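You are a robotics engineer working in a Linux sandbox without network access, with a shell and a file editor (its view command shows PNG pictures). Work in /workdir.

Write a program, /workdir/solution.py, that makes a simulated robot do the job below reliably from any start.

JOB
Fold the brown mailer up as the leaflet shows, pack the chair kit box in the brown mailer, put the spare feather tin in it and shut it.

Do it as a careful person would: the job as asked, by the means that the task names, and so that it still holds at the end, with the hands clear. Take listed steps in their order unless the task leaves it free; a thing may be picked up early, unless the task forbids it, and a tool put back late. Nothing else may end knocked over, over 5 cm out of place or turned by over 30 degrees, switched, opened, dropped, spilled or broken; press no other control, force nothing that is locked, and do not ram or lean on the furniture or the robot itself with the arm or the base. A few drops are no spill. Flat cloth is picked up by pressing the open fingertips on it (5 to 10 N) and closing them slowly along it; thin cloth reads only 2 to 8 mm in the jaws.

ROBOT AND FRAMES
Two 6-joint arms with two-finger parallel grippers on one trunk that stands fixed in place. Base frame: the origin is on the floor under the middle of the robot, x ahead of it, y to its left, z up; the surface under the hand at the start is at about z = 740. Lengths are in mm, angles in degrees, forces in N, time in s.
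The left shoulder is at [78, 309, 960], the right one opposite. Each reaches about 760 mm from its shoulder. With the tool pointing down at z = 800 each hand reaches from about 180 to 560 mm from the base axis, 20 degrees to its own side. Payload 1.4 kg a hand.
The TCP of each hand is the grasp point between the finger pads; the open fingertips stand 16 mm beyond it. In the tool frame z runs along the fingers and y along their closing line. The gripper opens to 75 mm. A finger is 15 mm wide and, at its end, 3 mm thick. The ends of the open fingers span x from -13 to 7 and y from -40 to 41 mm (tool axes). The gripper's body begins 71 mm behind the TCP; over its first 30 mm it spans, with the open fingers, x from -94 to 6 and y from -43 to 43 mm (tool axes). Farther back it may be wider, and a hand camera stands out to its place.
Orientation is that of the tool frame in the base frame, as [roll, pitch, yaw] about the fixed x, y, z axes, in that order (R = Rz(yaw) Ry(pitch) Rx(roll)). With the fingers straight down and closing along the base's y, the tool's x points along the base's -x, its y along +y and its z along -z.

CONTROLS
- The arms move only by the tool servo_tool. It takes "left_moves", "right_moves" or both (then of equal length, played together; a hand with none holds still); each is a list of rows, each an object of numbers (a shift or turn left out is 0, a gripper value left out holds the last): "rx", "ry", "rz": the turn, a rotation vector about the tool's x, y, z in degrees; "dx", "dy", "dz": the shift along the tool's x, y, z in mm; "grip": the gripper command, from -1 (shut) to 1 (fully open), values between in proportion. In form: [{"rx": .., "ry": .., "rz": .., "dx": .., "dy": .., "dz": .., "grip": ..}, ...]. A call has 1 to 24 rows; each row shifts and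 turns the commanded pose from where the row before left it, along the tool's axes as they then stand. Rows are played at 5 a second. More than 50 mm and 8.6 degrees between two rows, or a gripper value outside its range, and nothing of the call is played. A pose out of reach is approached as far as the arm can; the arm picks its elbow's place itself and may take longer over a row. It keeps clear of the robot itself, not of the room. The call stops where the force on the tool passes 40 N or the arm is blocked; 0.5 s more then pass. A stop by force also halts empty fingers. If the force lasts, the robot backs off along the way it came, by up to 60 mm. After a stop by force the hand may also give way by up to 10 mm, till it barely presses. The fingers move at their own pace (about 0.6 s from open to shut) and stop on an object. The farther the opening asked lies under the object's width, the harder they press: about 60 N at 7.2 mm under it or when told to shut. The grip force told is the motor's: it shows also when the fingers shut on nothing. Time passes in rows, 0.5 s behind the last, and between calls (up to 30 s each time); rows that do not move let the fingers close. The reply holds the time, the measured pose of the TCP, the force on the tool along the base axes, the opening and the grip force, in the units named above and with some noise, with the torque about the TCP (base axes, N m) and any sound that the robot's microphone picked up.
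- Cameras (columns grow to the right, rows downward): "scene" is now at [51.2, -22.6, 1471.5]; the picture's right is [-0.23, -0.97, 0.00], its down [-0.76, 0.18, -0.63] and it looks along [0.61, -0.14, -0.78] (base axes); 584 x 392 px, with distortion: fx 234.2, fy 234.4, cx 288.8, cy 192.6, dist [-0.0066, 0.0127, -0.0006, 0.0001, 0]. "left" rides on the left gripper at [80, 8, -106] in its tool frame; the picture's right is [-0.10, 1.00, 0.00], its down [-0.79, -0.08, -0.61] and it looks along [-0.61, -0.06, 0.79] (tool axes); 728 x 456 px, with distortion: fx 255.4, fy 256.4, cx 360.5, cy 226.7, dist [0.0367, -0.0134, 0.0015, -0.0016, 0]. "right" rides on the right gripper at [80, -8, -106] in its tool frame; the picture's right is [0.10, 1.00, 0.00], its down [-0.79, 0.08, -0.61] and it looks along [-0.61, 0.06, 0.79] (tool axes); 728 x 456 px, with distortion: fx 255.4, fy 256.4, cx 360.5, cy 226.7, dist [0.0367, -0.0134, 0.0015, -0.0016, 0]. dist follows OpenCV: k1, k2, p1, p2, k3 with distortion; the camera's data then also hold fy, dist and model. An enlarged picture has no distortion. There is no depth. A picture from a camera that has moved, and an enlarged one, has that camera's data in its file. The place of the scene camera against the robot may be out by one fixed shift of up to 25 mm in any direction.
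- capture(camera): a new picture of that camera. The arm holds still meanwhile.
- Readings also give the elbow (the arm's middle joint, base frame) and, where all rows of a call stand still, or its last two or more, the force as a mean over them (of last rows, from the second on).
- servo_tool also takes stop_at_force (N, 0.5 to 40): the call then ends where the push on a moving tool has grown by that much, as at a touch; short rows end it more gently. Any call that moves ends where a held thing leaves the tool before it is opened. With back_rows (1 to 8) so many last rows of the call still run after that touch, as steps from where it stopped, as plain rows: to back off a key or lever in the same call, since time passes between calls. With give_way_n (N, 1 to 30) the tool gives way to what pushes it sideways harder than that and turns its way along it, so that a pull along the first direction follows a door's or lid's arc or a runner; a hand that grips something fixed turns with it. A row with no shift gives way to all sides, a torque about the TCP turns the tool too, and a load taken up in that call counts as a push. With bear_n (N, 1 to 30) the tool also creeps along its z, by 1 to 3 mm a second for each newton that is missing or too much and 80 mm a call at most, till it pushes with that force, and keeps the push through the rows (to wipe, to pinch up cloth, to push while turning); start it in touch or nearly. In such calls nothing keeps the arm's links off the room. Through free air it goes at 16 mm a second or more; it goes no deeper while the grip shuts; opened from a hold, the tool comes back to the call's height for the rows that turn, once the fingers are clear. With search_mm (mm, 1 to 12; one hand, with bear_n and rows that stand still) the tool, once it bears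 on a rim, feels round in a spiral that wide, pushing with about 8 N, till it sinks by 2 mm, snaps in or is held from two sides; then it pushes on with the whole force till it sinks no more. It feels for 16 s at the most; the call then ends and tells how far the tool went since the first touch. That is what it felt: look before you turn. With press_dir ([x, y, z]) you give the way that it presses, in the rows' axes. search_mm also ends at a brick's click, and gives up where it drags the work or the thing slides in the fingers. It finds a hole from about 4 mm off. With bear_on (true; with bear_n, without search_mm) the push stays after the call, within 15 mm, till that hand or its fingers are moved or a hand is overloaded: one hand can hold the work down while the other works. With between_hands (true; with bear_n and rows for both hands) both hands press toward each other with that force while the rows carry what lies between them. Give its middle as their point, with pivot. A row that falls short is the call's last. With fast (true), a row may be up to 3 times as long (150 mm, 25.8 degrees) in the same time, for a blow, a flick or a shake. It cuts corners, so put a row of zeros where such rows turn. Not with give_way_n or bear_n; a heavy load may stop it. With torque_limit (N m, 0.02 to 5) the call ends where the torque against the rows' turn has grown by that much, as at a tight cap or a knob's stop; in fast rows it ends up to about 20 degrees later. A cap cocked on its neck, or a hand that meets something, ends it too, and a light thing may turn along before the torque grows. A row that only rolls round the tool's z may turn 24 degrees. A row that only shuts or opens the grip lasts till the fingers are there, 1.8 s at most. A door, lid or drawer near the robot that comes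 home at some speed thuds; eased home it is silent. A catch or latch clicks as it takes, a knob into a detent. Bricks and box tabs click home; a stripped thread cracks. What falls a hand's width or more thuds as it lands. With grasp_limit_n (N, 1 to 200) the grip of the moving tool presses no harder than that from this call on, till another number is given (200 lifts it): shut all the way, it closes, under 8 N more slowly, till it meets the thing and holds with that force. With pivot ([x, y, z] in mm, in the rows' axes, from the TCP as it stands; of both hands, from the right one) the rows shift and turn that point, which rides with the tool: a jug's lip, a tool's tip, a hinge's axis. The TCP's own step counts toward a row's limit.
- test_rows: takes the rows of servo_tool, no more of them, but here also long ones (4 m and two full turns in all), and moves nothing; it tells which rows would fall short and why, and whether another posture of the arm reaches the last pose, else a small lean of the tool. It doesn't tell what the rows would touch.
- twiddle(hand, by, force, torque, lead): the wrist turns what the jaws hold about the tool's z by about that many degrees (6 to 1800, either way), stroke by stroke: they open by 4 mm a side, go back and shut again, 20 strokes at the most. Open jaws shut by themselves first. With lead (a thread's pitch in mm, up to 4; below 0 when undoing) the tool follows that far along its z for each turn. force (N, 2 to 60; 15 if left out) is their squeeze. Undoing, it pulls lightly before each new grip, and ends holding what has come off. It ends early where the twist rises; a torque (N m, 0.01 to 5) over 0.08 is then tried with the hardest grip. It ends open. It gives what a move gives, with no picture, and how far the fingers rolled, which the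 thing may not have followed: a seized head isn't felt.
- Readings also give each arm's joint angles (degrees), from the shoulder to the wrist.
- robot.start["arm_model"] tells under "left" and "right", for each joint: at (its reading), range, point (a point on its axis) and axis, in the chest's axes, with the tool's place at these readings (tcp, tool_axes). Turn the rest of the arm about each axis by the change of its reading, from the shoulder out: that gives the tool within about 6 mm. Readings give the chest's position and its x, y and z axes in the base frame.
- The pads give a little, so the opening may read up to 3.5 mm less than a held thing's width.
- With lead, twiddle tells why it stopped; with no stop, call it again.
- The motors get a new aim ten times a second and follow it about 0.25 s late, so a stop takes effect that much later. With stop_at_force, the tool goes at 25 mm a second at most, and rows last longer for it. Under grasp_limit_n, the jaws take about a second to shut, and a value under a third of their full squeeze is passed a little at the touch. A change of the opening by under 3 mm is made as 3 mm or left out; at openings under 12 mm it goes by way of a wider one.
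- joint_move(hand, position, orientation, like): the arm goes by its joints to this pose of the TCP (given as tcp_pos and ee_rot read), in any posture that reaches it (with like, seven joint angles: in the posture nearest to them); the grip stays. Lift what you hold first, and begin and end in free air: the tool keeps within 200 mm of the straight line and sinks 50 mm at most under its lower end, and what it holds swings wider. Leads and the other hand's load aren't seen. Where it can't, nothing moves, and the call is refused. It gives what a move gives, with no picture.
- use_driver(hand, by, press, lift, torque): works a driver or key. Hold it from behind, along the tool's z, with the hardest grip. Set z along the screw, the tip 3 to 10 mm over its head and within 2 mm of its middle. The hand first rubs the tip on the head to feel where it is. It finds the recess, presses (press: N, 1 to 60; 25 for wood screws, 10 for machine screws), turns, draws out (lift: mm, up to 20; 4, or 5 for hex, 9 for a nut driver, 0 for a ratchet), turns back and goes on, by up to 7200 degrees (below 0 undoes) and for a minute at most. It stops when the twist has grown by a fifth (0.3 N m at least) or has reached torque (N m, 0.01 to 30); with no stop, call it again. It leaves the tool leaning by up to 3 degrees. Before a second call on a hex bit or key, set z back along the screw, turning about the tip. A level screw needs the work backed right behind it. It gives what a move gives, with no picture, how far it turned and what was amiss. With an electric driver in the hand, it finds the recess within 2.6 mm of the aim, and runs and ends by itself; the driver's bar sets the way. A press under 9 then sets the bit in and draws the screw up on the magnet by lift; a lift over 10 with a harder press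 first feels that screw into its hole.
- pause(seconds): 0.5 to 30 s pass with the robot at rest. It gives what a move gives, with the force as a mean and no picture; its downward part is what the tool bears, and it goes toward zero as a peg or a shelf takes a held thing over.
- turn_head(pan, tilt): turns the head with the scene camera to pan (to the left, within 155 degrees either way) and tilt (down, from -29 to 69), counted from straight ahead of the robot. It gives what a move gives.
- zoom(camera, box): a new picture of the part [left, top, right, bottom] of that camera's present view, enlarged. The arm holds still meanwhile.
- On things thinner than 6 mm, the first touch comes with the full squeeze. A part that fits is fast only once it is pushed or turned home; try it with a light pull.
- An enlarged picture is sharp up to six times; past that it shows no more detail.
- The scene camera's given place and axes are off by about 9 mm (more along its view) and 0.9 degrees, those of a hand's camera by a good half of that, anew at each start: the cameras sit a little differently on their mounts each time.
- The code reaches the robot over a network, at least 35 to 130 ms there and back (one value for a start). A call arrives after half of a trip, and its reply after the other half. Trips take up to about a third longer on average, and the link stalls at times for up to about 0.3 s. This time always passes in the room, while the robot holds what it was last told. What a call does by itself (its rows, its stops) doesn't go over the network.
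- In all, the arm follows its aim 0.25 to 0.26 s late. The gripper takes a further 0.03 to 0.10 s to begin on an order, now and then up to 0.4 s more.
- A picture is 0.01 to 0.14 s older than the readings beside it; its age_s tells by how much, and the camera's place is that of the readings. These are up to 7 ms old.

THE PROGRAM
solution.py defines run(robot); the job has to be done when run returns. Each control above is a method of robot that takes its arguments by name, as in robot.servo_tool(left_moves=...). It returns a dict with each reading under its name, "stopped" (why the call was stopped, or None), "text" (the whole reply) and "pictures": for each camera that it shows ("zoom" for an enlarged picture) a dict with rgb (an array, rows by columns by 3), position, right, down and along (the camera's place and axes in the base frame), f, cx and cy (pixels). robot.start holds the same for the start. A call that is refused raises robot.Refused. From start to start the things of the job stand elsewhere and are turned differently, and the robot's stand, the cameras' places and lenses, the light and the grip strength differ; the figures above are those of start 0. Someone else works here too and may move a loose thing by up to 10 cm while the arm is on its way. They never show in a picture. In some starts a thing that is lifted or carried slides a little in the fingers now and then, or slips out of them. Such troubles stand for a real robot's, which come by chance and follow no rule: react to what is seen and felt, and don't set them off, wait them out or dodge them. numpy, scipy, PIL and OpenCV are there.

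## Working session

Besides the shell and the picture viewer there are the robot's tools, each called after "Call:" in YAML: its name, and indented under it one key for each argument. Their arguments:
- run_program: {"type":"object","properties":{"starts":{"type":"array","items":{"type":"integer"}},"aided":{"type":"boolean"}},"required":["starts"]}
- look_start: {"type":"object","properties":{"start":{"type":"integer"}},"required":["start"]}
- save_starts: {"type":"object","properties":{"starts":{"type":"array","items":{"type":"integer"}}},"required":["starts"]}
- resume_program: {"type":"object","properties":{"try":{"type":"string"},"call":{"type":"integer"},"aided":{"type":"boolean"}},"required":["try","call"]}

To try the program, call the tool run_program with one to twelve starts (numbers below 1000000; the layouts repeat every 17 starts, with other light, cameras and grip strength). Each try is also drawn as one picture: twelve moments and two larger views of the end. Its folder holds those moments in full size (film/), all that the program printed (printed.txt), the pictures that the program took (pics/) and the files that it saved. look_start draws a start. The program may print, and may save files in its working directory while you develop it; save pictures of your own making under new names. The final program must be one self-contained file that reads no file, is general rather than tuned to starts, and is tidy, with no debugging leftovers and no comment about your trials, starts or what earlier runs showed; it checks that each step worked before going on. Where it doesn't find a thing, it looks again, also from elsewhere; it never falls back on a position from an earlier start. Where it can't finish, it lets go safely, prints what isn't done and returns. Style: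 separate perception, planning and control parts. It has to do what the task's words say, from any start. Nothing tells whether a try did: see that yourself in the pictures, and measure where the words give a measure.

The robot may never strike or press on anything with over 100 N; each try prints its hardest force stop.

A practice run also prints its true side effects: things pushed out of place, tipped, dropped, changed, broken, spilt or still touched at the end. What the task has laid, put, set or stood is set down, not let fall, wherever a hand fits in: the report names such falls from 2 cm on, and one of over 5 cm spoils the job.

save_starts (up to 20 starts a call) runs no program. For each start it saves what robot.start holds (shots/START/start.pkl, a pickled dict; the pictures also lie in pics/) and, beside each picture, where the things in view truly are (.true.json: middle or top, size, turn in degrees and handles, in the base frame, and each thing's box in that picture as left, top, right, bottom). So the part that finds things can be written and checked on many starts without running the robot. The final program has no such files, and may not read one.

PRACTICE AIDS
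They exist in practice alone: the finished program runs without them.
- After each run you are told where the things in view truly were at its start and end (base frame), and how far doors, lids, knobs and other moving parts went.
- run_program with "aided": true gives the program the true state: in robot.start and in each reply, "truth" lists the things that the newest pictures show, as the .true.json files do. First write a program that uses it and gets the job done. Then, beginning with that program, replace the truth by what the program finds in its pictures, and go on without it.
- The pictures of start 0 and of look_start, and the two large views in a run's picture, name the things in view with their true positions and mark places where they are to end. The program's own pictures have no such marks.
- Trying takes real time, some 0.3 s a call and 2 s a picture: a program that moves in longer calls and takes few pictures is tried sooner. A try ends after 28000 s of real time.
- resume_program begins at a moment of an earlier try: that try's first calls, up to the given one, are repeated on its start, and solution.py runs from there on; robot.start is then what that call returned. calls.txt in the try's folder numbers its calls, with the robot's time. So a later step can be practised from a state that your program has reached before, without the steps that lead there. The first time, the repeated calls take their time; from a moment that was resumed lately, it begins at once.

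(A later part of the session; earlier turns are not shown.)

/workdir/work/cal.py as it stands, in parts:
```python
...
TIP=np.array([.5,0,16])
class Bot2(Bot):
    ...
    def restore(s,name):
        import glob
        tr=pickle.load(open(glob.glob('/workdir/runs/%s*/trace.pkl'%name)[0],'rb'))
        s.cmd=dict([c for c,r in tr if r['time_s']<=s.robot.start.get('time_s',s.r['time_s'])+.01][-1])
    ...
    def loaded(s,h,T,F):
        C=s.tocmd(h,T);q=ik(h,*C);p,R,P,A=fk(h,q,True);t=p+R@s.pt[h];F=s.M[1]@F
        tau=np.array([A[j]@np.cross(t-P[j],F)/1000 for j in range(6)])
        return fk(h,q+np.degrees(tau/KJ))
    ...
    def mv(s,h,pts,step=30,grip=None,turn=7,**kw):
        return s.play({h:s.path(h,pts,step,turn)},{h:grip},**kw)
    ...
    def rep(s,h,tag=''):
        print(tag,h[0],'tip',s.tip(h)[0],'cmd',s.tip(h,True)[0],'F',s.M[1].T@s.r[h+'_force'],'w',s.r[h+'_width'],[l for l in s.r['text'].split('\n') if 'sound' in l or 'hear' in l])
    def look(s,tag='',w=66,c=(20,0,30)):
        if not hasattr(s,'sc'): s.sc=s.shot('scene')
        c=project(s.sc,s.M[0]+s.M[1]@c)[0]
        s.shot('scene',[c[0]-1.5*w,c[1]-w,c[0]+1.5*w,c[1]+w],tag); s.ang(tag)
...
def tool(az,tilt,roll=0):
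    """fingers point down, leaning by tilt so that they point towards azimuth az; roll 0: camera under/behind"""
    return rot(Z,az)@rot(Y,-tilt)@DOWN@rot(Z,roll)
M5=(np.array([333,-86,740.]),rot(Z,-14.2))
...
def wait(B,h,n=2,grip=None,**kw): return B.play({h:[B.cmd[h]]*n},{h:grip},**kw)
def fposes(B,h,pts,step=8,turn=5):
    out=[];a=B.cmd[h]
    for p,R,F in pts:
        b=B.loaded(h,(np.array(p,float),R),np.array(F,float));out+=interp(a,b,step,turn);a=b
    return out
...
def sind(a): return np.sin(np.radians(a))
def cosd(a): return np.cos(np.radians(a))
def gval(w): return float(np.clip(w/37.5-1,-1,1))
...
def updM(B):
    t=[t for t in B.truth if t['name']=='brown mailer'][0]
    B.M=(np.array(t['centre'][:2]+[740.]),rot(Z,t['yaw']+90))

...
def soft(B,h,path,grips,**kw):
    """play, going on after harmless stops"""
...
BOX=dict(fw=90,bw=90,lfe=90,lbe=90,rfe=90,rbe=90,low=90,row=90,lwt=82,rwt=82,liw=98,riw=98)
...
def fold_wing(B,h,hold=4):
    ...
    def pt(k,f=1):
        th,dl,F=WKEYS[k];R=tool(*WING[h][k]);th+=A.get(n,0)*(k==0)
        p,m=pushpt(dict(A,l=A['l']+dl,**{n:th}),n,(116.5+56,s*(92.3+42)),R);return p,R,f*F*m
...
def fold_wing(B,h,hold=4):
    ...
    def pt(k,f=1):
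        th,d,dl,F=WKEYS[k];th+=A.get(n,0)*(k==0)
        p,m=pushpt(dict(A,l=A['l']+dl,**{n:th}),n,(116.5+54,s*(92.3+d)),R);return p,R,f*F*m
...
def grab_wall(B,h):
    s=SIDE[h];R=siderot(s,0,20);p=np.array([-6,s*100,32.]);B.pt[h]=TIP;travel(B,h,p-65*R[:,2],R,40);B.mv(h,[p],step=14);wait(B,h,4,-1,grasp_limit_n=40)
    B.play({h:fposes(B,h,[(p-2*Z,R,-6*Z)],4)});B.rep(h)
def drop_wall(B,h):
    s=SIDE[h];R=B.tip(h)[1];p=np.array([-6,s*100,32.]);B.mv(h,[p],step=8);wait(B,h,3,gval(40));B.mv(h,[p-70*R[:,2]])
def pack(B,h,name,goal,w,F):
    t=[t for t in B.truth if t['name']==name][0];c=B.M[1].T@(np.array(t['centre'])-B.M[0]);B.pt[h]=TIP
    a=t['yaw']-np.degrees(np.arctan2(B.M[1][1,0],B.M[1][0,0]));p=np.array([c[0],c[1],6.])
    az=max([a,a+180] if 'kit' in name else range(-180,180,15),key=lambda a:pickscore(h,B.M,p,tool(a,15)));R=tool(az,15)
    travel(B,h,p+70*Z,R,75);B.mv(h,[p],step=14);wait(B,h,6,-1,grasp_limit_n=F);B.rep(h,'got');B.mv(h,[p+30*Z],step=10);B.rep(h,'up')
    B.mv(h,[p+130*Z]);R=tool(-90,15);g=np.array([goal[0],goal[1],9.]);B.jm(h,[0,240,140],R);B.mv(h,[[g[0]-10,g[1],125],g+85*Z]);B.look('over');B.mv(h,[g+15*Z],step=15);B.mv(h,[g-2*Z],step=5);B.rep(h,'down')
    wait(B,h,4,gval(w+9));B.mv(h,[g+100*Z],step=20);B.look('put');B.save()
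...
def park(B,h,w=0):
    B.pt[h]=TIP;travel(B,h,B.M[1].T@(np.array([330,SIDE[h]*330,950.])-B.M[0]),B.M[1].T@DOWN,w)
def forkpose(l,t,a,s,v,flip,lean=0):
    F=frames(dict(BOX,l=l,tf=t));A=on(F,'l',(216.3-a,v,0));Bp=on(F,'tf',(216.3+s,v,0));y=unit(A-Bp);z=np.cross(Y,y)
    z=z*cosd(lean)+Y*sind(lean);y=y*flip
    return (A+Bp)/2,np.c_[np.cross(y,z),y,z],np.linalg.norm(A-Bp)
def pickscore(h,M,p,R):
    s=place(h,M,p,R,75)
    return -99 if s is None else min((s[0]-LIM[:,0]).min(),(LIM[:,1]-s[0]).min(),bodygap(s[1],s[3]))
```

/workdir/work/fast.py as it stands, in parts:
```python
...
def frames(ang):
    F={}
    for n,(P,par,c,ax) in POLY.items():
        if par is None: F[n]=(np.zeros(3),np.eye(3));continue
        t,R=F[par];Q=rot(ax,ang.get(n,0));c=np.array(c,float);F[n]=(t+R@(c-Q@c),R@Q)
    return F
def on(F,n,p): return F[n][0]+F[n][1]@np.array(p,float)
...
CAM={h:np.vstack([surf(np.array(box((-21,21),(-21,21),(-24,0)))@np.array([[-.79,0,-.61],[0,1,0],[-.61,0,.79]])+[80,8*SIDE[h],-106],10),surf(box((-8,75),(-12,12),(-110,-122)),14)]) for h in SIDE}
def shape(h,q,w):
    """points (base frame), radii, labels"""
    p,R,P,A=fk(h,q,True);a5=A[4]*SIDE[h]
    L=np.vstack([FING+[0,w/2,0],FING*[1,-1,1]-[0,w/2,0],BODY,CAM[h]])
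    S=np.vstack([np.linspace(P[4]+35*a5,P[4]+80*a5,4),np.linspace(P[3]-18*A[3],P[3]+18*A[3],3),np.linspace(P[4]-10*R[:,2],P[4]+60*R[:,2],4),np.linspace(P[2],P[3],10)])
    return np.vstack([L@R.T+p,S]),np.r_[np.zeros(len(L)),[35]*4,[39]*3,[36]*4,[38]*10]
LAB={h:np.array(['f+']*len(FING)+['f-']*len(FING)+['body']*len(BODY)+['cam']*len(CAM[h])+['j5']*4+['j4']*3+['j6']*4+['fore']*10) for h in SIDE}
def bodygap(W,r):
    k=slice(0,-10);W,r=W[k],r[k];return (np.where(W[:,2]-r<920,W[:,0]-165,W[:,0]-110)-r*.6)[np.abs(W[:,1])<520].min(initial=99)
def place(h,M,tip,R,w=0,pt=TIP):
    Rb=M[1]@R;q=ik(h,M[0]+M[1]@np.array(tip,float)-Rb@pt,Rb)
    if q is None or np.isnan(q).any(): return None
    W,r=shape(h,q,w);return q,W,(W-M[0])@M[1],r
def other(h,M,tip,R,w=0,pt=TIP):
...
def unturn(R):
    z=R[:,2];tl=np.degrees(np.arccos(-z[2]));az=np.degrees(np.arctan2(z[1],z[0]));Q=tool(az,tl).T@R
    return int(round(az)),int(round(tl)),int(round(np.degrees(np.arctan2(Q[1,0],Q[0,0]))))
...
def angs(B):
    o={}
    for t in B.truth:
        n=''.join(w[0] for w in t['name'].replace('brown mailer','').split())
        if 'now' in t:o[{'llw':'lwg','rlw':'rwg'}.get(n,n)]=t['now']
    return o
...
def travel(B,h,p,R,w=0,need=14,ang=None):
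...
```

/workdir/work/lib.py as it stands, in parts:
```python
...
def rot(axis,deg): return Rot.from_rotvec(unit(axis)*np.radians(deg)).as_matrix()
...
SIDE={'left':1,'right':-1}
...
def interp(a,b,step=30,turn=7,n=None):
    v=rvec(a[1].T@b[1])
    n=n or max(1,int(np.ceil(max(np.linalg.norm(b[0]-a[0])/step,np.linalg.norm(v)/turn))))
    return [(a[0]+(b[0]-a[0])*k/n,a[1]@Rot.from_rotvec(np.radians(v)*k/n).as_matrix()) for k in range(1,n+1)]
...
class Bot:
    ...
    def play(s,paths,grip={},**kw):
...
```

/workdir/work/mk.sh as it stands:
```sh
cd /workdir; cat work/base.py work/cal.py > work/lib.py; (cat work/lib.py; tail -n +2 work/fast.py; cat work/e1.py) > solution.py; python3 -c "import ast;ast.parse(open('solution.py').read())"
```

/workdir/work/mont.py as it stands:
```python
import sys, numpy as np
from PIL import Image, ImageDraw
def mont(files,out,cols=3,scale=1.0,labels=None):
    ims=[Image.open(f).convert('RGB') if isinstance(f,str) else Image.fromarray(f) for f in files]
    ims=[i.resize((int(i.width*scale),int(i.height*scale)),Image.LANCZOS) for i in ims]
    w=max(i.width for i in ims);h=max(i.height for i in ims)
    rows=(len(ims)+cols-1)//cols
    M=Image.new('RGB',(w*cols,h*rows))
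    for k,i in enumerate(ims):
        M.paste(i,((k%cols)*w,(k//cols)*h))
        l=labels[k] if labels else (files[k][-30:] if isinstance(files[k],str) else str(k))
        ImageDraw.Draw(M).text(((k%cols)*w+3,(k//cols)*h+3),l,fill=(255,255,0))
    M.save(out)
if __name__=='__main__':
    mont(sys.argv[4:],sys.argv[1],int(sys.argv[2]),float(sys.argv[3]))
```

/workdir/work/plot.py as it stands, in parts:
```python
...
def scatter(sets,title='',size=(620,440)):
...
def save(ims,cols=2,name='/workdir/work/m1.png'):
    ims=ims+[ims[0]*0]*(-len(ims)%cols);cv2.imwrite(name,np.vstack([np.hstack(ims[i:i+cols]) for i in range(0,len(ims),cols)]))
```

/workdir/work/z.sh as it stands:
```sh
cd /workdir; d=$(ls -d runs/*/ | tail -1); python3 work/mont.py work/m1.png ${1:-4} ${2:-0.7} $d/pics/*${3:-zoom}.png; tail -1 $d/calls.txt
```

View /workdir/work/m1.png

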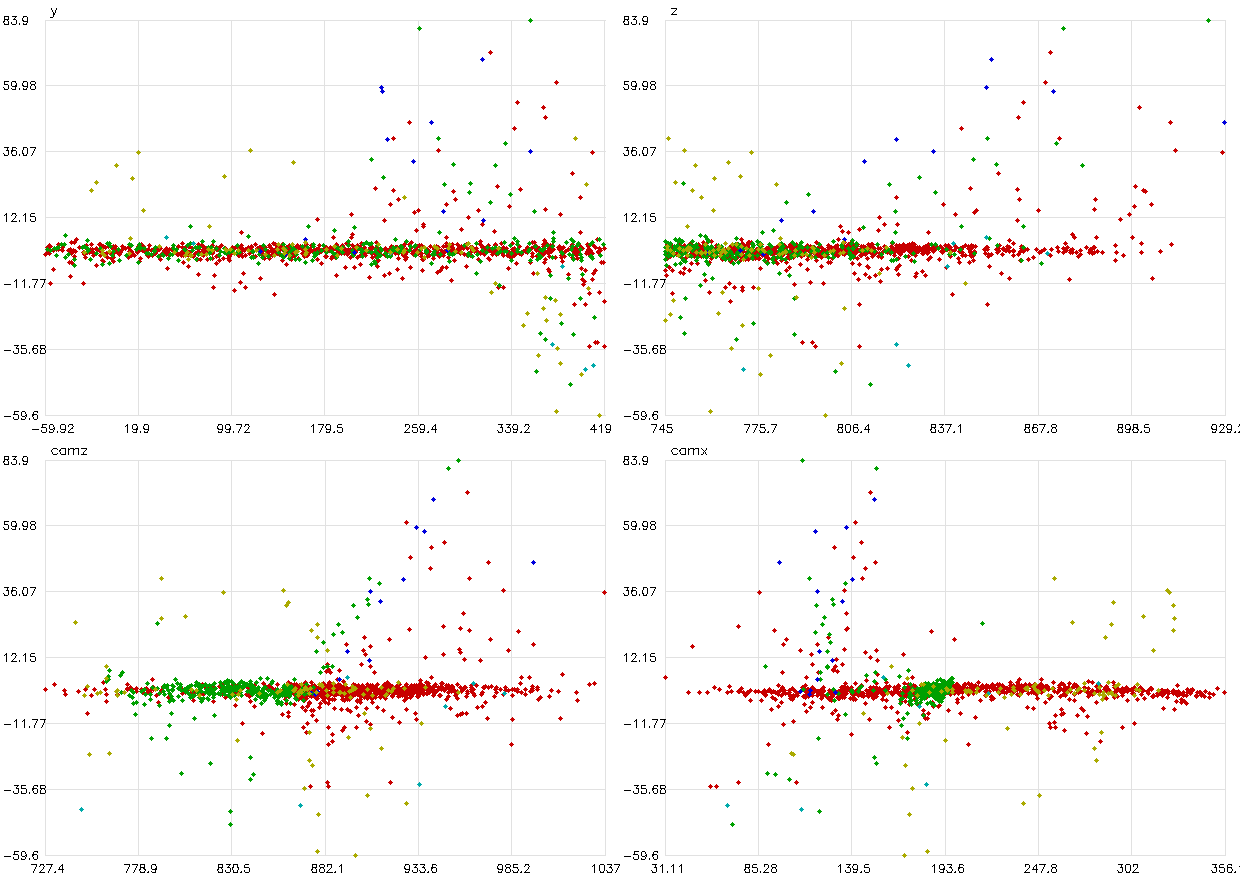

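```bash
cd /workdir/work; cat > t.py <<'E'
from fast import *;import plot
from scipy.optimize import least_squares
S=pickle.load(open('bodyS.pkl','rb'))
pre=[]
for h,p,R,q,*_ in S:
    W,r=shape(h,q,75);L=LAB[h];k=np.isin(L,['f+','f-','body']);Wk=W[k];Wk=Wk[Wk[:,0]<Wk[:,0].min()+90][::2]
    pre.append((h,Wk,p,R,{l:W[L==l] for l in('j4','j5','j6','fore')}))
def dist(P,x):
    q=np.c_[P[:,0]-x[0],np.abs(P[:,1])-x[12],np.maximum(x[1]-P[:,2],P[:,2]-x[2])]
    d=np.linalg.norm(np.maximum(q,0),axis=1)+np.minimum(q.max(1),0)
    c=np.hypot(np.hypot(P[:,0]-x[15],np.abs(P[:,1])-300),np.maximum(np.maximum(P[:,2]-x[14],850-P[:,2]),0))-x[13]
    return np.minimum(d,c)
def parts(x,e):
    h,W,p,R,J=e;c=np.array([x[4],x[5]*SIDE[h],x[6]]);C=(np.linspace([0,0,x[6]],c,8)@R.T+p)
    return np.array([dist(W,x).min(),dist(C[-1:],x).min()-x[7],dist(C,x).min()-x[8],dist(J['j4'],x).min()-x[9],dist(J['j5'],x).min()-x[10],dist(J['j6'],x).min()-x[11]])-x[3]
x0=np.array([161,794,855,5,85,8,-121,16,6,32,28,28,470,45,1000,60.]);res=lambda x:np.r_[[parts(x,e).min() for e in pre],(x-x0)*.05]
s=least_squares(res,x0,loss='cauchy',f_scale=3,x_scale=5,max_nfev=14);x=s.x;print(x,np.percentile(s.fun,[1,5,25,50,75,95,99]))
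G=np.array([parts(x,e) for e in pre]);k=G.argmin(1);print(np.bincount(k))
tip=np.array([e[2] for e in pre]);sd=np.array([SIDE[e[0]] for e in pre]);camp=np.array([e[2]+e[3]@[80,0,-110] for e in pre])
for i in np.argsort(-G.min(1))[:22]:print(pre[i][0],tip[i],unturn(pre[i][3]),G[i],S[i][3])
plot.save([plot.scatter([np.c_[a,G.min(1)][k==i] for i in range(6)],t) for t,a in(('y',tip[:,1]*sd),('camz',camp[:,2]))])
E
python3 t.py
```

```text
[ 162.4  792.2  855.4    3.8   86.2    7.6 -121.4   14.7    4.8   34.2   28.8   28.   430.6   71.3  992.4   35.4] [-11.2  -4.6  -1.3  -0.    1.3   4.   13.9]
[864 315  19  18   3  69]
right [ 210.  -289.7  903.2] (41, 20, -50) [22.2 95.8 66.9 74.5 82.1 44.4] [  8.4 -45.1 150.3  58.   79.3 -81.2]
right [ 263.  -260.1  876. ] (50, 28, 52) [ 87.5  19.7  29.6 122.1 156.6 121.9] [ -6.6 -15.8 144.7  35.2  67.2  -1.8]
right [ 219.  -276.7  912.9] (-9, 35, 60) [18.9 49.9 40.9 34.6 54.7 20.9] [ -1.8 -62.2 156.8  50.8  94.   65.7]
right [ 179.  -290.8  886.6] (133, 18, 44) [ 18.8 111.3  90.4 127.8 118.2  66.8] [  5.5 -19.5 142.1  68.5  76.  -85.2]
left [217.  237.9 874.9] (-96, 44, -99) [ 40.9  18.5  28.4 166.7 155.7 108.1] [-14.1   6.9 137.2  54.8  49.  -18.8]
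left [253.  313.8 852.4] (15, 13, 4) [ 69.8  17.8  27.7 123.9 157.9 123.3] [ -3.5 -12.5 145.   35.   92.5   6.9]
right [ 227.  -341.9  842.5] (-89, 35, -99) [ 44.3  17.7  27.6 151.1 147.7  96.6] [ 15.7   6.2 141.3  42.7 123.3   9. ]
right [ 226.  -344.2  862.9] (-89, 36, -85) [ 53.6  16.4  26.3 153.8 164.2 111.4] [ 13.8   1.  139.6  48.6 124.9  20.6]
right [ 251.  -320.7  871.9] (-12, 13, 0) [ 71.7  15.1  24.9 129.6 158.4 124.4] [ -6.3 -15.9 142.5  40.2  91.3   5.5]
right [ 267.  -251.4  911.3] (60, 69, 106) [ 46.1  14.5  24.4 124.  100.   87.9] [-34.1   5.2 147.5  37.1  21.5   5.9]
right [ 223.  -310.4  868. ] (76, 40, 128) [ 14.2  22.5  32.4 160.8 112.2  73.8] [-40.7   9.5 137.9  53.7  54.8   4.2]
right [ 207.  -222.4  845.4] (121, 6, 104) [ 22.7  14.2  24.1 144.5 166.9 100.5] [ 20.8  -3.5 141.   43.7  83.9   3.4]
left [244.  227.9 850.8] (-21, 18, -18) [ 65.4  14.   23.8 104.2 143.7 108.5] [ 17.3 -16.9 149.1  30.2  88.8  14. ]
right [ 199.  -256.4  846.8] (110, 40, 120) [ 13.9  20.9  30.7 173.3 137.8  85.4] [-15.3  15.  136.9  53.7  58.5 -12.6]
left [182.  106.  895.7] (-47, 44, 69) [13.8 60.9 68.3 29.4 83.9 48.7] [ 82.1 -35.8 160.6  16.6 113.9 -41.9]
left [207.  391.4 854.9] (102, 21, 93) [ 28.2  13.3  23.2 139.1 162.4 105.1] [-10.9  -4.9 142.4  42.9 111.4  -1.7]
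left [207.  302.4 815.4] (-124, 12, -154) [ 11.9  18.2  28.  140.7 141.1  78. ] [-14.1   5.1 144.   39.6  82.3  14.9]
right [ 221.  -233.2  821.3] (87, 14, 82) [ 44.4  11.8  21.7 125.9 155.2  91.5] [  8.7  -1.9 146.7  32.4  76.5   3.9]
left [203.  230.7 860.9] (-105, 50, -126) [ 11.8  23.6  33.4 174.5 126.9  82.1] [-15.7  18.9 136.7  55.7  48.9  -6.5]
right [ 259.  -366.1  901. ] (-39, 53, -66) [51.5 11.7 21.6 33.1 88.8 54.4] [ 18.  -37.8 163.3  18.5 132.1 -23.1]
right [ 261.  -404.9  775.8] (41, 40, 157) [11.1 66.5 40.9 90.9 78.9 31.5] [-62.3  31.2 141.1  18.5  51.7  49.5]
right [ 238.  -228.5  872.9] (-13, 26, -16) [ 62.6  11.1  21.   96.7 130.3  95.5] [ 32.3 -24.  148.8  36.  108.6  26.2]
```

```bash
cd /workdir/work
python3 - <<'E'
s=open('fast.py').read()
a=s.index("CAM={h:");b=s.index("def shape")
s=s[:a]+"CAM={h:np.vstack([np.linspace([0,0,-121],[70,8*SIDE[h],-121],7),[[86,8*SIDE[h],-121]]]) for h in SIDE}\n"+s[b:]
s=s.replace("np.r_[np.zeros(len(L)),[35]*4","np.r_[np.zeros(len(L)-8),[9]*7,21,[35]*4")
a=s.index("def bodygap");b=s.index("def place")
s=s[:a]+'''def bodygap(W,r):
    W,r=W[:-10],np.maximum(r[:-10]-6,0);q=np.c_[W[:,0]-162,np.abs(W[:,1])-431,np.abs(W[:,2]-824)-32]
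    d=np.linalg.norm(np.maximum(q,0),axis=1)+np.minimum(q.max(1),0)
    c=np.hypot(np.hypot(W[:,0]-35,np.abs(W[:,1])-300),np.maximum(np.abs(W[:,2]-921)-71,0))-80
    return (np.minimum(d,c)-r).min()-4
'''+s[b:]
open('fast.py','w').write(s)
s=open('cal.py').read()
s=s.replace("key=lambda a:pickscore(h,B.M,p,tool(a,15)))","key=lambda a:min(pickscore(h,B.M,p+z*Z,tool(a,15)) for z in(0,35,70,130)))")
open('cal.py','w').write(s)
E
bash mk.sh; cat > t.py <<'E'
from fast import *;import lib;lib.place=place;lib.bodygap=bodygap
M=(np.array([0,0,740.]),np.eye(3))
for xy in((224,109),(190,109),(170,200)):print([(a,int(min(pickscore('left',M,np.array([*xy,6.+z]),tool(a,15)) for z in(0,35,70,130)))) for a in range(-180,180,30)])
E
python3 t.py
```

```text
[(-180, -15), (-150, -29), (-120, -27), (-90, -4), (-60, -9), (-30, -18), (0, -18), (30, -18), (60, -18), (90, -22), (120, -51), (150, -43)]
[(-180, -31), (-150, -35), (-120, -35), (-90, -35), (-60, -34), (-30, -30), (0, -18), (30, -30), (60, -34), (90, -35), (120, -57), (150, -37)]
[(-180, -35), (-150, -35), (-120, -35), (-90, -35), (-60, -35), (-30, -48), (0, -25), (30, -34), (60, -35), (90, -35), (120, -45), (150, -50)]
```

Call:
resume_program:
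  try: "085_start5"
  call: 341
  aided: true

```text
start 5: the program ran to its end; ended at 622 s after 1500 calls; force stops 0; side effects: none; picture: runs/088_start5/film.png
truly, at the start (base frame, mm): brown mailer middle [333.0, -86.0, 741.0], turned -104.0 degrees; chair kit box middle [415.0, 236.0, 751.0], turned 153.0 degrees; brown mailer inside top [337.0, -87.0, 743.0], turned -104.0 degrees; spare feather tin middle [224.0, 109.0, 749.0], turned 68.0 degrees; brown mailer front wall middle [252.0, -66.0, 741.0], turned to 0.0 degrees (shut 90.0, open 0.0); brown mailer back wall middle [415.0, -107.0, 741.0], turned to -0.0 degrees (shut 90.0, open 0.0); brown mailer left inner wall middle [384.0, 114.0, 741.0], turned to -0.0 degrees (shut 90.0, open 0.0); brown mailer right outer wall middle [300.0, -218.0, 741.0], turned to -0.0 degrees (shut 90.0, open 0.0); brown mailer right front ear middle [223.0, -185.0, 741.0], turned to -0.0 degrees (shut 90.0, open 0.0); brown mailer right back ear middle [383.0, -225.0, 741.0], turned to 0.0 degrees (shut 90.0, open 0.0); brown mailer left wall top middle [375.0, 81.0, 741.0], turned to -0.0 degrees (shut 90.0, open 0.0); brown mailer right wall top middle [291.0, -253.0, 741.0], turned to -0.0 degrees (shut 90.0, open 0.0); brown mailer left outer wall middle [366.0, 46.0, 741.0], turned to -0.0 degrees (shut 90.0, open 0.0); brown mailer left front ear middle [283.0, 53.0, 741.0], turned to -0.0 degrees (shut 90.0, open 0.0); brown mailer left back ear middle [443.0, 13.0, 741.0], turned to 0.0 degrees (shut 90.0, open 0.0); brown mailer lid middle [495.0, -127.0, 741.0], turned to -0.0 degrees (shut 90.0, open 0.0)
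truly, at the end (base frame, mm): brown mailer middle [360.0, -84.0, 741.0], turned -73.0 degrees; chair kit box middle [366.0, -108.0, 754.0], turned 107.0 degrees; brown mailer inside top [363.0, -83.0, 743.0], turned -73.0 degrees; spare feather tin middle [224.0, 109.0, 749.0], turned 68.0 degrees; brown mailer lid middle [432.0, -62.0, 851.0], turned to -23.5 degrees (shut 90.0, open 0.0); brown mailer right wall top middle [389.0, -180.0, 807.0], turned to 82.5 degrees (shut 90.0, open 0.0); brown mailer tuck flap middle [432.0, -62.0, 916.0], turned to 73.4 degrees (shut 90.0, open 0.0); brown mailer front wall middle [310.0, -99.0, 774.0], turned to 89.6 degrees (shut 90.0, open 0.0); brown mailer back wall middle [410.0, -68.0, 774.0], turned to 87.7 degrees (shut 90.0, open 0.0); brown mailer right inner wall middle [388.0, -176.0, 776.0], turned to 96.8 degrees (shut 90.0, open 0.0); brown mailer right lid wing middle [460.0, -173.0, 854.0], turned to 15.6 degrees (shut 90.0, open 0.0); brown mailer right outer wall middle [390.0, -183.0, 774.0], turned to 89.6 degrees (shut 90.0, open 0.0); brown mailer right front ear middle [361.0, -188.0, 773.0], turned to 89.4 degrees (shut 90.0, open 0.0); brown mailer right back ear middle [418.0, -171.0, 773.0], turned to 89.4 degrees (shut 90.0, open 0.0); brown mailer left wall top middle [330.0, 12.0, 807.0], turned to 82.3 degrees (shut 90.0, open 0.0); brown mailer left inner wall middle [331.0, 8.0, 776.0], turned to 97.0 degrees (shut 90.0, open 0.0)
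truly, parts that move: brown mailer front wall turns from 90 (shut) to 0 (open) degrees: 0 at the start, 0 to 89.6 on the way, 89.6 at the end; brown mailer back wall turns from 90 (shut) to 0 (open) degrees: -0 at the start, -0 to 87.7 on the way, 87.7 at the end; brown mailer left inner wall turns from 90 (shut) to 0 (open) degrees: -0 at the start, -0 to 97 on the way, 97 at the end; brown mailer right outer wall turns from 90 (shut) to 0 (open) degrees: -0 at the start, -0 to 89.6 on the way, 89.6 at the end; brown mailer right front ear turns from 90 (shut) to 0 (open) degrees: -0 at the start, -0 to 89.4 on the way, 89.4 at the end; brown mailer right back ear turns from 90 (shut) to 0 (open) degrees: 0 at the start, 0 to 89.4 on the way, 89.4 at the end; brown mailer left wall top turns from 90 (shut) to 0 (open) degrees: -0 at the start, -0 to 82.3 on the way, 82.3 at the end; brown mailer right wall top turns from 90 (shut) to 0 (open) degrees: -0 at the start, -0 to 82.5 on the way, 82.5 at the end
left hand would fall short: row 8 (row 8: the arm would meet the robot's body; short by 148.0 mm and 0.0 degrees; no clear posture reaches the last pose from here)
right hand would fall short: row 4, 5, 6, 7, 8 (row 4: the arm would meet the other arm; short by 6.0 mm and 1.0 degrees; no clear posture reaches the last pose from here)
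left hand would fall short: row 8 (row 8: the arm would meet the robot's body; short by 188.0 mm and 0.0 degrees; no clear posture reaches the last pose from here)
right hand would fall short: row 5, 6, 7, 8 (row 5: the arm would meet the other arm; short by 6.0 mm and 1.0 degrees; no clear posture reaches the last pose from here)
```

```bash
cd /workdir; python3 - <<'E'
import json,glob,pickle
for s in range(17):
    o={}
    for f in glob.glob(f'shots/{s}/pics/*.true.json'):
        T=json.load(open(f));T=T if isinstance(T,list) else T.get('things',T)
        for t in T:
            if t['name'] in('brown mailer','chair kit box','spare feather tin','mailer leaflet') or 'mailer' not in t['name']: o[t['name']]=(t['centre'][:2],t.get('yaw'),t.get('size'))
    print(s,' | '.join('%s %s %s'%(k.split()[-1],[int(x) for x in v[0]],v[1])+(str(v[2]) if s==0 or k.split()[-1] not in('mailer','box','tin','leaflet') else '') for k,v in sorted(o.items())))
E
```

```text
0 mailer [408, -193] -100.0[206.0, 103.0, 3.0] | box [512, 184] -18.0[105.0, 46.0, 22.0] | tin [347, 88] -21.0[45.0, 45.0, 19.0]
1 mailer [457, -191] -156.0 | box [481, 237] 123.0 | tin [430, 114] -138.0
2 mailer [306, -139] -99.0 | box [374, 238] 49.0 | tin [234, 107] 80.0
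3 mailer [274, -166] -85.0 | box [263, 306] 100.0 | tin [278, 143] -159.0
4 mailer [349, -184] -112.0 | box [295, 55] 150.0 | leaflet [579, 245] -86.0 | tin [256, 201] 142.0
5 mailer [333, -86] -104.0 | box [415, 236] 153.0 | tin [224, 109] 68.0
6 mailer [439, -318] -112.0 | box [381, 185] 158.0 | tin [475, -39] -115.0
7 mailer [408, -96] -89.0 | box [422, 315] 169.0 | tin [489, 209] 166.0
8 mailer [416, -217] -58.0 | box [488, 302] 97.0 | tin [362, 133] -175.0
9 mailer [445, -173] -97.0 | box [432, 157] 117.0 | tin [301, 21] 55.0
10 mailer [395, -289] -76.0 | box [488, 100] 144.0 | tin [385, 109] 115.0
11 mailer [262, -310] -87.0 | box [355, 214] 178.0 | tin [349, -26] 124.0
12 mailer [329, -244] -91.0 | box [233, 151] 85.0 | tin [364, 66] -46.0
13 mailer [357, -107] -42.0 | box [374, 287] 113.0 | tin [321, 175] -100.0
14 mailer [326, -97] -95.0 | box [296, 391] -1.0 | leaflet [561, 343] -90.0 | tin [230, 296] -84.0
15 mailer [264, -251] -67.0 | box [335, 213] 108.0 | tin [201, 95] -12.0
16 mailer [348, -336] -46.0 | box [364, 134] -43.0 | tin [375, 30] -55.0
```

```bash
cd /workdir/work; python3 - <<'E'
s=open('cal.py').read()
s=s.replace("p+z*Z,tool(a,15)) for z in(0,35,70,130)));R=tool(az,15)","p+z*Z,tool(a,tl)) for z in(0,35,70,130)));R=tool(az,tl)").replace("def pack(B,h,name,goal,w,F):","def pack(B,h,name,goal,w,F,tl=15):").replace("B.mv(h,[p+130*Z]);R=tool(-90,15)","B.mv(h,[p+130*Z]);R=tool(-90,tl)")
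open('cal.py','w').write(s)
E
cat > e1.py <<'E'
def run(robot):
    B=Bot2(robot,M5);B.restore('085');h='right';L='left';B.M=(np.array([360,-84,740.]),rot(Z,17));B.known=dict(BOX,lbe=-81,rwg=16,tf=74,l=-24,bw=87)
    B.look('s')
    B.truth=B.truth+[dict(name='spare feather tin',centre=[224,109,749],yaw=0)]
    pack(B,L,'spare feather tin',(0,56),45,15,0)
    park(B,L);B.look('packed');updM(B);print([t for t in B.truth if 'kit' in t['name'] or 'tin' in t['name']])
    grab_wall(B,h);B.look('h');updM(B);fold_wing(B,L);grab_wall(B,L);drop_wall(B,h);B.look('swap');updM(B);fold_wing(B,h)
    drop_wall(B,L);park(B,L);B.look('end');B.save()
E
bash mk.sh
```

```text
(no output)
```

Call:
resume_program:
  try: "085_start5"
  call: 341
  aided: true

```text
start 5: the program ran to its end; ended at 562 s after 70 calls; force stops 0; side effects: none; picture: runs/089_start5/film.png
truly, at the start (base frame, mm): brown mailer middle [333.0, -86.0, 741.0], turned -104.0 degrees; chair kit box middle [415.0, 236.0, 751.0], turned 153.0 degrees; brown mailer inside top [337.0, -87.0, 743.0], turned -104.0 degrees; spare feather tin middle [224.0, 109.0, 749.0], turned 68.0 degrees; brown mailer front wall middle [252.0, -66.0, 741.0], turned to 0.0 degrees (shut 90.0, open 0.0); brown mailer back wall middle [415.0, -107.0, 741.0], turned to -0.0 degrees (shut 90.0, open 0.0); brown mailer left inner wall middle [384.0, 114.0, 741.0], turned to -0.0 degrees (shut 90.0, open 0.0); brown mailer right outer wall middle [300.0, -218.0, 741.0], turned to -0.0 degrees (shut 90.0, open 0.0); brown mailer right front ear middle [223.0, -185.0, 741.0], turned to -0.0 degrees (shut 90.0, open 0.0); brown mailer right back ear middle [383.0, -225.0, 741.0], turned to 0.0 degrees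 (shut 90.0, open 0.0); brown mailer left wall top middle [375.0, 81.0, 741.0], turned to -0.0 degrees (shut 90.0, open 0.0); brown mailer right wall top middle [291.0, -253.0, 741.0], turned to -0.0 degrees (shut 90.0, open 0.0); brown mailer left outer wall middle [366.0, 46.0, 741.0], turned to -0.0 degrees (shut 90.0, open 0.0); brown mailer left front ear middle [283.0, 53.0, 741.0], turned to -0.0 degrees (shut 90.0, open 0.0); brown mailer left back ear middle [443.0, 13.0, 741.0], turned to 0.0 degrees (shut 90.0, open 0.0); brown mailer lid middle [495.0, -127.0, 741.0], turned to -0.0 degrees (shut 90.0, open 0.0)
truly, at the end (base frame, mm): brown mailer middle [375.0, -89.0, 741.0], turned -72.0 degrees; chair kit box middle [382.0, -114.0, 754.0], turned 107.0 degrees; brown mailer inside top [379.0, -88.0, 743.0], turned -72.0 degrees; spare feather tin middle [358.0, -38.0, 752.0], turned 38.0 degrees; brown mailer right lid wing middle [474.0, -177.0, 855.0], turned to 22.8 degrees (shut 90.0, open 0.0); brown mailer right wall top middle [405.0, -184.0, 807.0], turned to 82.6 degrees (shut 90.0, open 0.0); brown mailer right outer wall middle [406.0, -187.0, 774.0], turned to 89.6 degrees (shut 90.0, open 0.0); brown mailer right front ear middle [378.0, -193.0, 773.0], turned to 89.4 degrees (shut 90.0, open 0.0); brown mailer right inner wall middle [404.0, -181.0, 776.0], turned to 96.7 degrees (shut 90.0, open 0.0); brown mailer right back ear middle [434.0, -175.0, 773.0], turned to 89.4 degrees (shut 90.0, open 0.0); brown mailer tuck flap middle [449.0, -65.0, 918.0], turned to 67.3 degrees (shut 90.0, open 0.0); brown mailer lid middle [447.0, -66.0, 851.0], turned to -23.7 degrees (shut 90.0, open 0.0); brown mailer front wall middle [326.0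, -105.0, 774.0], turned to 89.7 degrees (shut 90.0, open 0.0); brown mailer back wall middle [425.0, -73.0, 774.0], turned to 87.7 degrees (shut 90.0, open 0.0); brown mailer left lid wing middle [399.0, 13.0, 861.0], turned to 97.0 degrees (shut 90.0, open 0.0); brown mailer left wall top middle [344.0, 6.0, 807.0], turned to 83.7 degrees (shut 90.0, open 0.0)
truly, parts that move: brown mailer front wall turns from 90 (shut) to 0 (open) degrees: 0 at the start, 0 to 89.7 on the way, 89.7 at the end; brown mailer back wall turns from 90 (shut) to 0 (open) degrees: -0 at the start, -0 to 88 on the way, 87.7 at the end; brown mailer left inner wall turns from 90 (shut) to 0 (open) degrees: -0 at the start, -0 to 97.4 on the way, 95.6 at the end; brown mailer right outer wall turns from 90 (shut) to 0 (open) degrees: -0 at the start, -0 to 90.3 on the way, 89.6 at the end; brown mailer right front ear turns from 90 (shut) to 0 (open) degrees: -0 at the start, -0 to 89.8 on the way, 89.4 at the end; brown mailer right back ear turns from 90 (shut) to 0 (open) degrees: 0 at the start, 0 to 89.8 on the way, 89.4 at the end; brown mailer left wall top turns from 90 (shut) to 0 (open) degrees: -0 at the start, -0 to 84.2 on the way, 83.7 at the end; brown mailer right wall top turns from 90 (shut) to 0 (open) degrees: -0 at the start, -0 to 84.4 on the way, 82.6 at the end
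2.0, 743.0] -72.0 t1 riw=97 row=90 rwt=83 rfe=90 rbe=89 rlwg=16 fw=90 bw=88 l=-24 tf=67 liw=97 lwt=82
at M[361.0, -82.0, 743.0] -73.0 t1 riw=97 row=90 rwt=84 rfe=90 rbe=89 llwg=-3 lbe=-79 rlwg=16 fw=90 lwt=82 bw=88 low=90
 l tip [ 64.2 137.6 114.1] cmd [ 56.8 132.6 117.6] F [ 1.8  2.6 -0.8] w 0.4 []
w M[360.0, -83.0, 744.0] -72.0 t1 riw=96 row=90 rwt=84 rfe=90 llwg=14 rbe=90 lwt=82 lbe=-79 rlwg=8 fw=90 low=90 liw=97
 l tip [ 35.  122.2 123.1] cmd [ 29.  115.7 131.4] F [ 2.5 -0.6 -1. ] w 0.4 []
w M[359.0, -83.0, 745.0] -72.0 t2 riw=96 row=90 rwt=84 rfe=90 llwg=46 rbe=90 lwt=82 rlwg=9 low=90 liw=97 lbe=-79 fw=90
 l tip [ 44.4  81.3 132.4] cmd [ 43.5  73.7 141.4] F [-1.4  3.   1.1] w 0.4 []
w M[361.0, -83.0, 745.0] -72.0 t2 riw=96 row=90 rwt=84 llwg=106 rfe=90 rbe=90 lwt=82 rlwg=11 liw=97 low=90 lbe=-79 l=-25
 l tip [ 84.2  57.8 109.9] cmd [ 84.6  58.8 107.1] F [-3.9  5.1  4.2] w 0.4 []
w M[363.0, -83.0, 742.0] -73.0 t0 riw=97 llwg=172 row=90 rwt=83 rfe=90 rbe=89 l=-35 lwt=82 lbe=-79 tf=67 liw=97 fw=90
back M[363.0, -83.0, 742.0] -74.0 t0 riw=97 row=90 rwt=84 rfe=90 rbe=89 rlwg=11 fw=90 bw=87 llwg=101 lwt=82 l=-24 low=90
 l tip [-0.6 97.7 46.9] cmd [-12.1 114.2  14.5] F [-3.8  1.1 15.9] w 9.0 []
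swap M[365.0, -84.0, 741.0] -73.0 t0 lwt=83 liw=97 low=90 rwt=83 rfe=89 riw=97 row=90 llwg=88 lbe=-79 rbe=89 fw=90 rlwg=11
at M[366.0, -84.0, 742.0] -73.0 t0 lwt=83 liw=97 low=90 lfe=90 rlwg=11 llwg=88 lbe=-79 rbe=89 rwt=83 fw=90 bw=85 row=90
 r tip [  64.1 -137.1  116.1] cmd [  58.5 -131.6  115.7] F [ 2.1 -1.3 -1. ] w 0.0 []
w M[366.0, -84.0, 742.0] -73.0 t0 lwt=83 liw=97 low=90 lfe=90 rlwg=35 rwt=83 llwg=88 lbe=-79 rbe=89 row=90 fw=90 riw=97
 r tip [  29.1 -120.4  119.2] cmd [  28.5 -115.4  121.9] F [ 0.9 -0.5 -0.9] w 0.0 []
w M[366.0, -84.0, 741.0] -73.0 t0 lwt=83 liw=97 low=90 lfe=90 rlwg=23 rwt=83 llwg=88 lbe=-79 row=90 rbe=89 riw=97 rfe=89
 r tip [ 41.5 -74.2 136.3] cmd [ 42.3 -73.4 134.1] F [ 2.3 -1.5 -0.9] w 0.0 []
w M[366.0, -84.0, 741.0] -73.0 t0 lwt=83 liw=97 low=90 lfe=90 rlwg=23 rwt=83 llwg=88 lbe=-79 l=-25 rbe=89 tf=67 riw=97
 r tip [ 81.2 -54.2 114.4] cmd [ 82.5 -53.4 111. ] F [-3.5 -1.1  1.3] w 0.0 []
w M[366.0, -84.0, 741.0] -73.0 t0 lwt=83 liw=97 low=90 lfe=90 rlwg=23 l=-25 tf=67 llwg=88 lbe=-79 rwt=83 rbe=89 bw=85
back M[366.0, -84.0, 741.0] -73.0 t0 lwt=83 liw=97 low=90 lfe=90 llwg=88 lbe=-79 fw=90 rlwg=23 bw=85 rwt=83 l=-25 row=90
end M[375.0, -89.0, 741.0] -72.0 t0 rlwg=23 rwt=83 row=90 rfe=89 riw=97 rbe=89 tf=67 l=-24 fw=90 bw=88 llwg=97 lwt=84
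```

```bash
cd /workdir; head -14 runs/089_start5/printed.txt | cut -c1-420; bash work/z.sh 5 0.52; grep -n zoom runs/089_start5/calls.txt | tail -22 | tr '\n' ' '
```

```text
s M[360.0, -84.0, 741.0] -73.0 t0 l=-24 rwt=82 tf=73 fw=90 bw=88 riw=97 row=90 rlwg=16 rfe=89 rbe=89 lwt=82 liw=97
got l tip [-72.8 224.9   3.4] cmd [-73.6 224.3   6. ] F [-0.2 -0.1 -0.2] w 44.3 []
up l tip [-74.7 226.5  32.2] cmd [-73.6 224.3  36. ] F [ 0.4  0.4 -1.3] w 44.3 []
over M[360.0, -84.0, 741.0] -73.0 t0 lwt=82 liw=97 low=90 l=-23 lfe=89 llwg=1 bw=88 fw=90 tf=70 lbe=-79 rwt=82 riw=97
down l tip [ 0.8 54.5  6.8] cmd [-0. 56.  7.] F [ 1.4 -3.3 -0.5] w 44.3 []
put M[361.0, -84.0, 741.0] -72.0 t0 lwt=82 liw=97 l=-24 llwg=1 low=90 lfe=89 tf=67 bw=88 fw=90 lbe=-79 rwt=82 riw=97
packed M[361.0, -84.0, 741.0] -72.0 t0 rwt=82 rlwg=16 rfe=89 row=90 riw=97 rbe=89 tf=67 fw=90 l=-24 llwg=1 bw=88
[{'name': 'chair kit box', 'centre': [367.0, -108.0, 754.0], 'size': [105.0, 46.0, 22.0], 'yaw': 107.0, 'tilt': 0, 'foot_top_z': [743.0, 765.0]}, {'name': 'spare feather tin', 'centre': [344.0, -32.0, 752.0], 'size': [45.0, 45.0, 19.0], 'yaw': 37.0, 'tilt': 0, 'foot_top_z': [743.0, 762.0]}]
 r tip [ -6.4 -99.   33.5] cmd [ -24.8 -101.1   16.7] F [0.9 1.7 9.5] w 9.0 []
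h M[360.0, -82.0, 743.0] -72.0 t1 riw=97 row=90 rwt=83 rfe=90 rbe=89 rlwg=16 fw=90 bw=88 l=-24 tf=67 liw=97 lwt=82
at M[361.0, -82.0, 743.0] -73.0 t1 riw=97 row=90 rwt=84 rfe=90 rbe=89 llwg=-3 lbe=-79 rlwg=16 fw=90 lwt=82 bw=88 low=90
 l tip [ 64.2 137.6 114.1] cmd [ 56.8 132.6 117.6] F [ 1.8  2.6 -0.8] w 0.4 []
w M[360.0, -83.0, 744.0] -72.0 t1 riw=96 row=90 rwt=84 rfe=90 llwg=14 rbe=90 lwt=82 lbe=-79 rlwg=8 fw=90 low=90 liw=97
 l tip [ 35.  122.2 123.1] cmd [ 29.  115.7 131.4] F [ 2.5 -0.6 -1. ] w 0.4 []
411 561.9 s zoom
328:328 442.5 s zoom 336:336 456.6 s zoom 341:341 463.6 s zoom 343:343 463.8 s zoom 352:352 479.8 s zoom 357:357 486.4 s zoom 361:361 493.9 s zoom 366:366 501.8 s zoom 369:369 506.6 s zoom 371:371 508.3 s zoom 373:373 509.9 s zoom 375:375 511.8 s zoom 377:377 513.8 s zoom 381:381 521.5 s zoom 389:389 533.9 s zoom 393:393 538.7 s zoom 395:395 540.7 s zoom 397:397 542.3 s zoom 399:399 544.2 s zoom 401:401 546.1 s zoom 405:405 553.9 s zoom 411:411 561.9 s zoom 
```

View /workdir/work/m1.png

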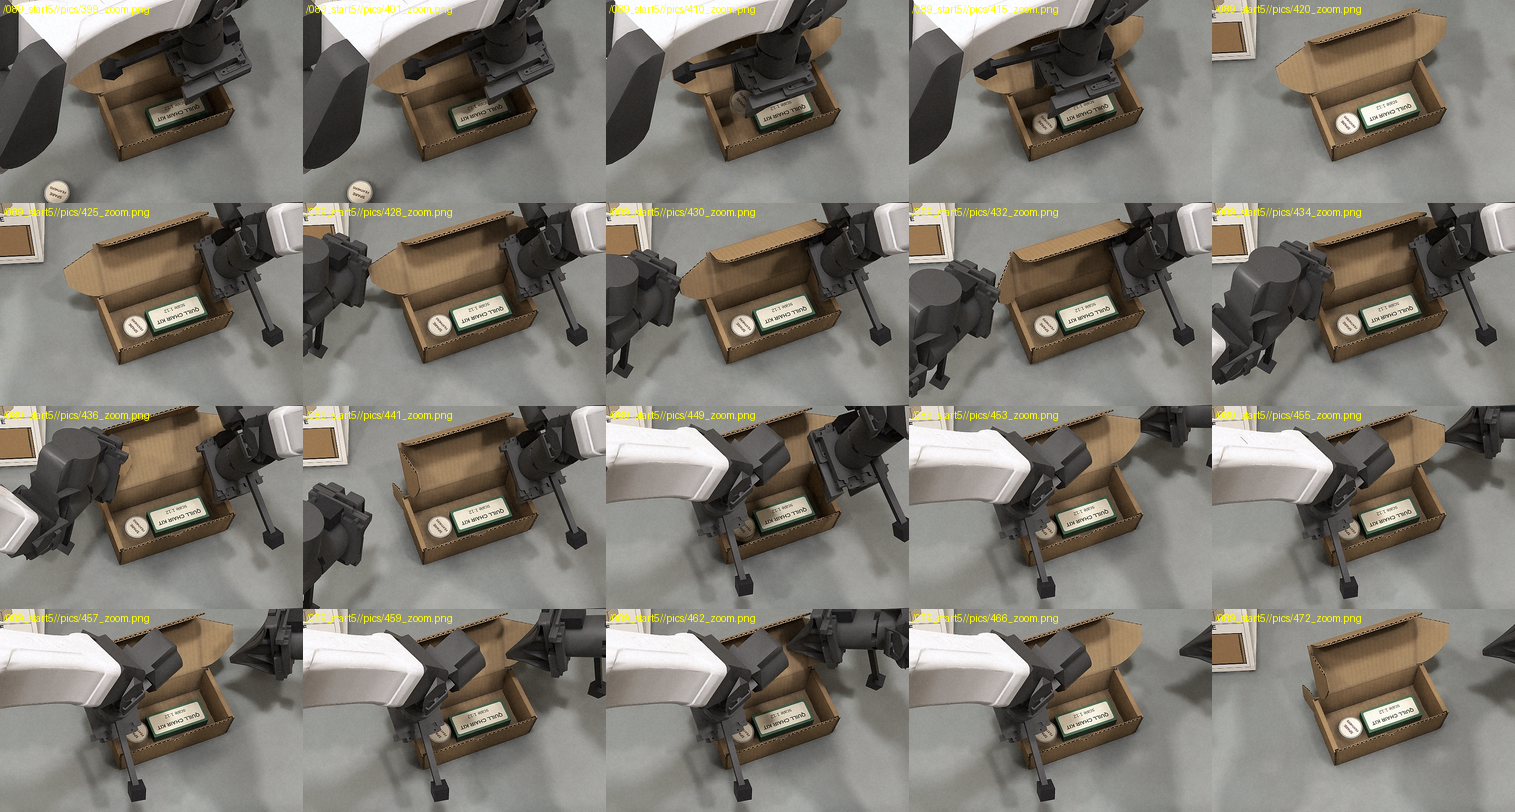

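```bash
cd /workdir/work; cat >> cal.py <<'E'
WKEYS=[(-34,45,0,0),(10,43,9,3),(52,42,10,3.3),(84,43,4,3),(110,43,-3,3),(140,42,-10,3),(170,42,-15,3)]
def grab_front(B,h,v=50):
    s=SIDE[h];R=tool(-s*90,26);p=np.array([-51.5,v,34.]);B.pt[h]=TIP;travel(B,h,p+60*Z,R,30);B.mv(h,[p],step=14);wait(B,h,4,-1,grasp_limit_n=40)
    B.play({h:fposes(B,h,[(p-2*Z,R,-6*Z)],4)});B.rep(h)
def drop_front(B,h,v=50):
    R=B.tip(h)[1];p=np.array([-51.5,v,34.]);B.mv(h,[p],step=8);wait(B,h,3,gval(26));B.mv(h,[p+70*Z])
def forkat(l,t,which,d,lam,w,lean=-28,off=0):
    F=frames(dict(BOX,bw=89,l=l,tf=t));y=np.array([cosd(lam),0,sind(lam)]);z=np.cross(Y,y)*cosd(lean)+Y*sind(lean);R=np.c_[np.cross(y,z),y,z]
    p=on(F,'tf',(216.3+d,0,-off-1.5))+y*w/2 if which=='B' else on(F,'l',(216.3-d,0,-off-1.5))-y*w/2
    return p,R,w
def shut(B,h):
    B.pt[h]=TIP;A=B.known=dict(B.known,**angs(B));l0,t0=A['l'],A['tf']
    def both(l,t,a=26,s=35):
        p,R,w=forkpose(l,t,a,s,0,1,-28);return p-1.5*R[:,2],R,w-1
    G=[[forkat(l0,t0,'B',35,-8,52,off=4),forkat(l0+8,92,'B',35,-8,50),forkat(0,104,'B',35,-8,44)],[both(15,106,20),both(30,108,24)],[both(45,112),both(56,115)],[both(62,115),both(67,114)],
       [forkat(70,110,'A',26,26,56),forkat(76,100,'A',26,22,75)],[forkat(84,100,'A',26,15,75),forkat(92,100,'A',26,10,75)]]
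    p,R,w=G[0][0];travel(B,h,p+35*Z,R,w);last=w
    for gi,keys in enumerate(G):
        path=[];gr=[];a=B.cmd[h]
        for p,R,w in keys:
            b=B.loaded(h,(p,R),-Z*(2,3,3.5,3.5,5,7)[gi]);n=max(2,len(interp(a,b,7,4)),int(abs(w-last)/5));path+=interp(a,b,n=n);gr+=[gval(last+(w-last)*(i+1)/n) for i in range(n)];a=b;last=w
        soft(B,h,path,gr,grasp_limit_n=15);B.rep(h);B.look('g%d'%gi);B.save()
    B.play({h:fposes(B,h,[(p,R,-14*Z)],5)});B.robot.pause(seconds=4);B.rep(h);B.look('press');B.save()
    B.mv(h,[p+5*Z,p+70*Z],step=10);B.look('off');B.save()
E
cat > e1.py <<'E'
def run(robot):
    B=Bot2(robot,M5);B.restore('089');h='right';L='left';B.M=(np.array([363,-83,740.]),rot(Z,17));B.known=dict(BOX,lbe=-81,rwg=16,tf=67,l=-24,bw=87,lwg=101)
    B.look('s')
    grab_front(B,L);drop_wall(B,h);B.look('swap');updM(B);fold_wing(B,h);park(B,h)
    drop_front(B,L);B.look('end');updM(B);B.save();shut(B,L)
E
bash mk.sh
```

```text
(no output)
```

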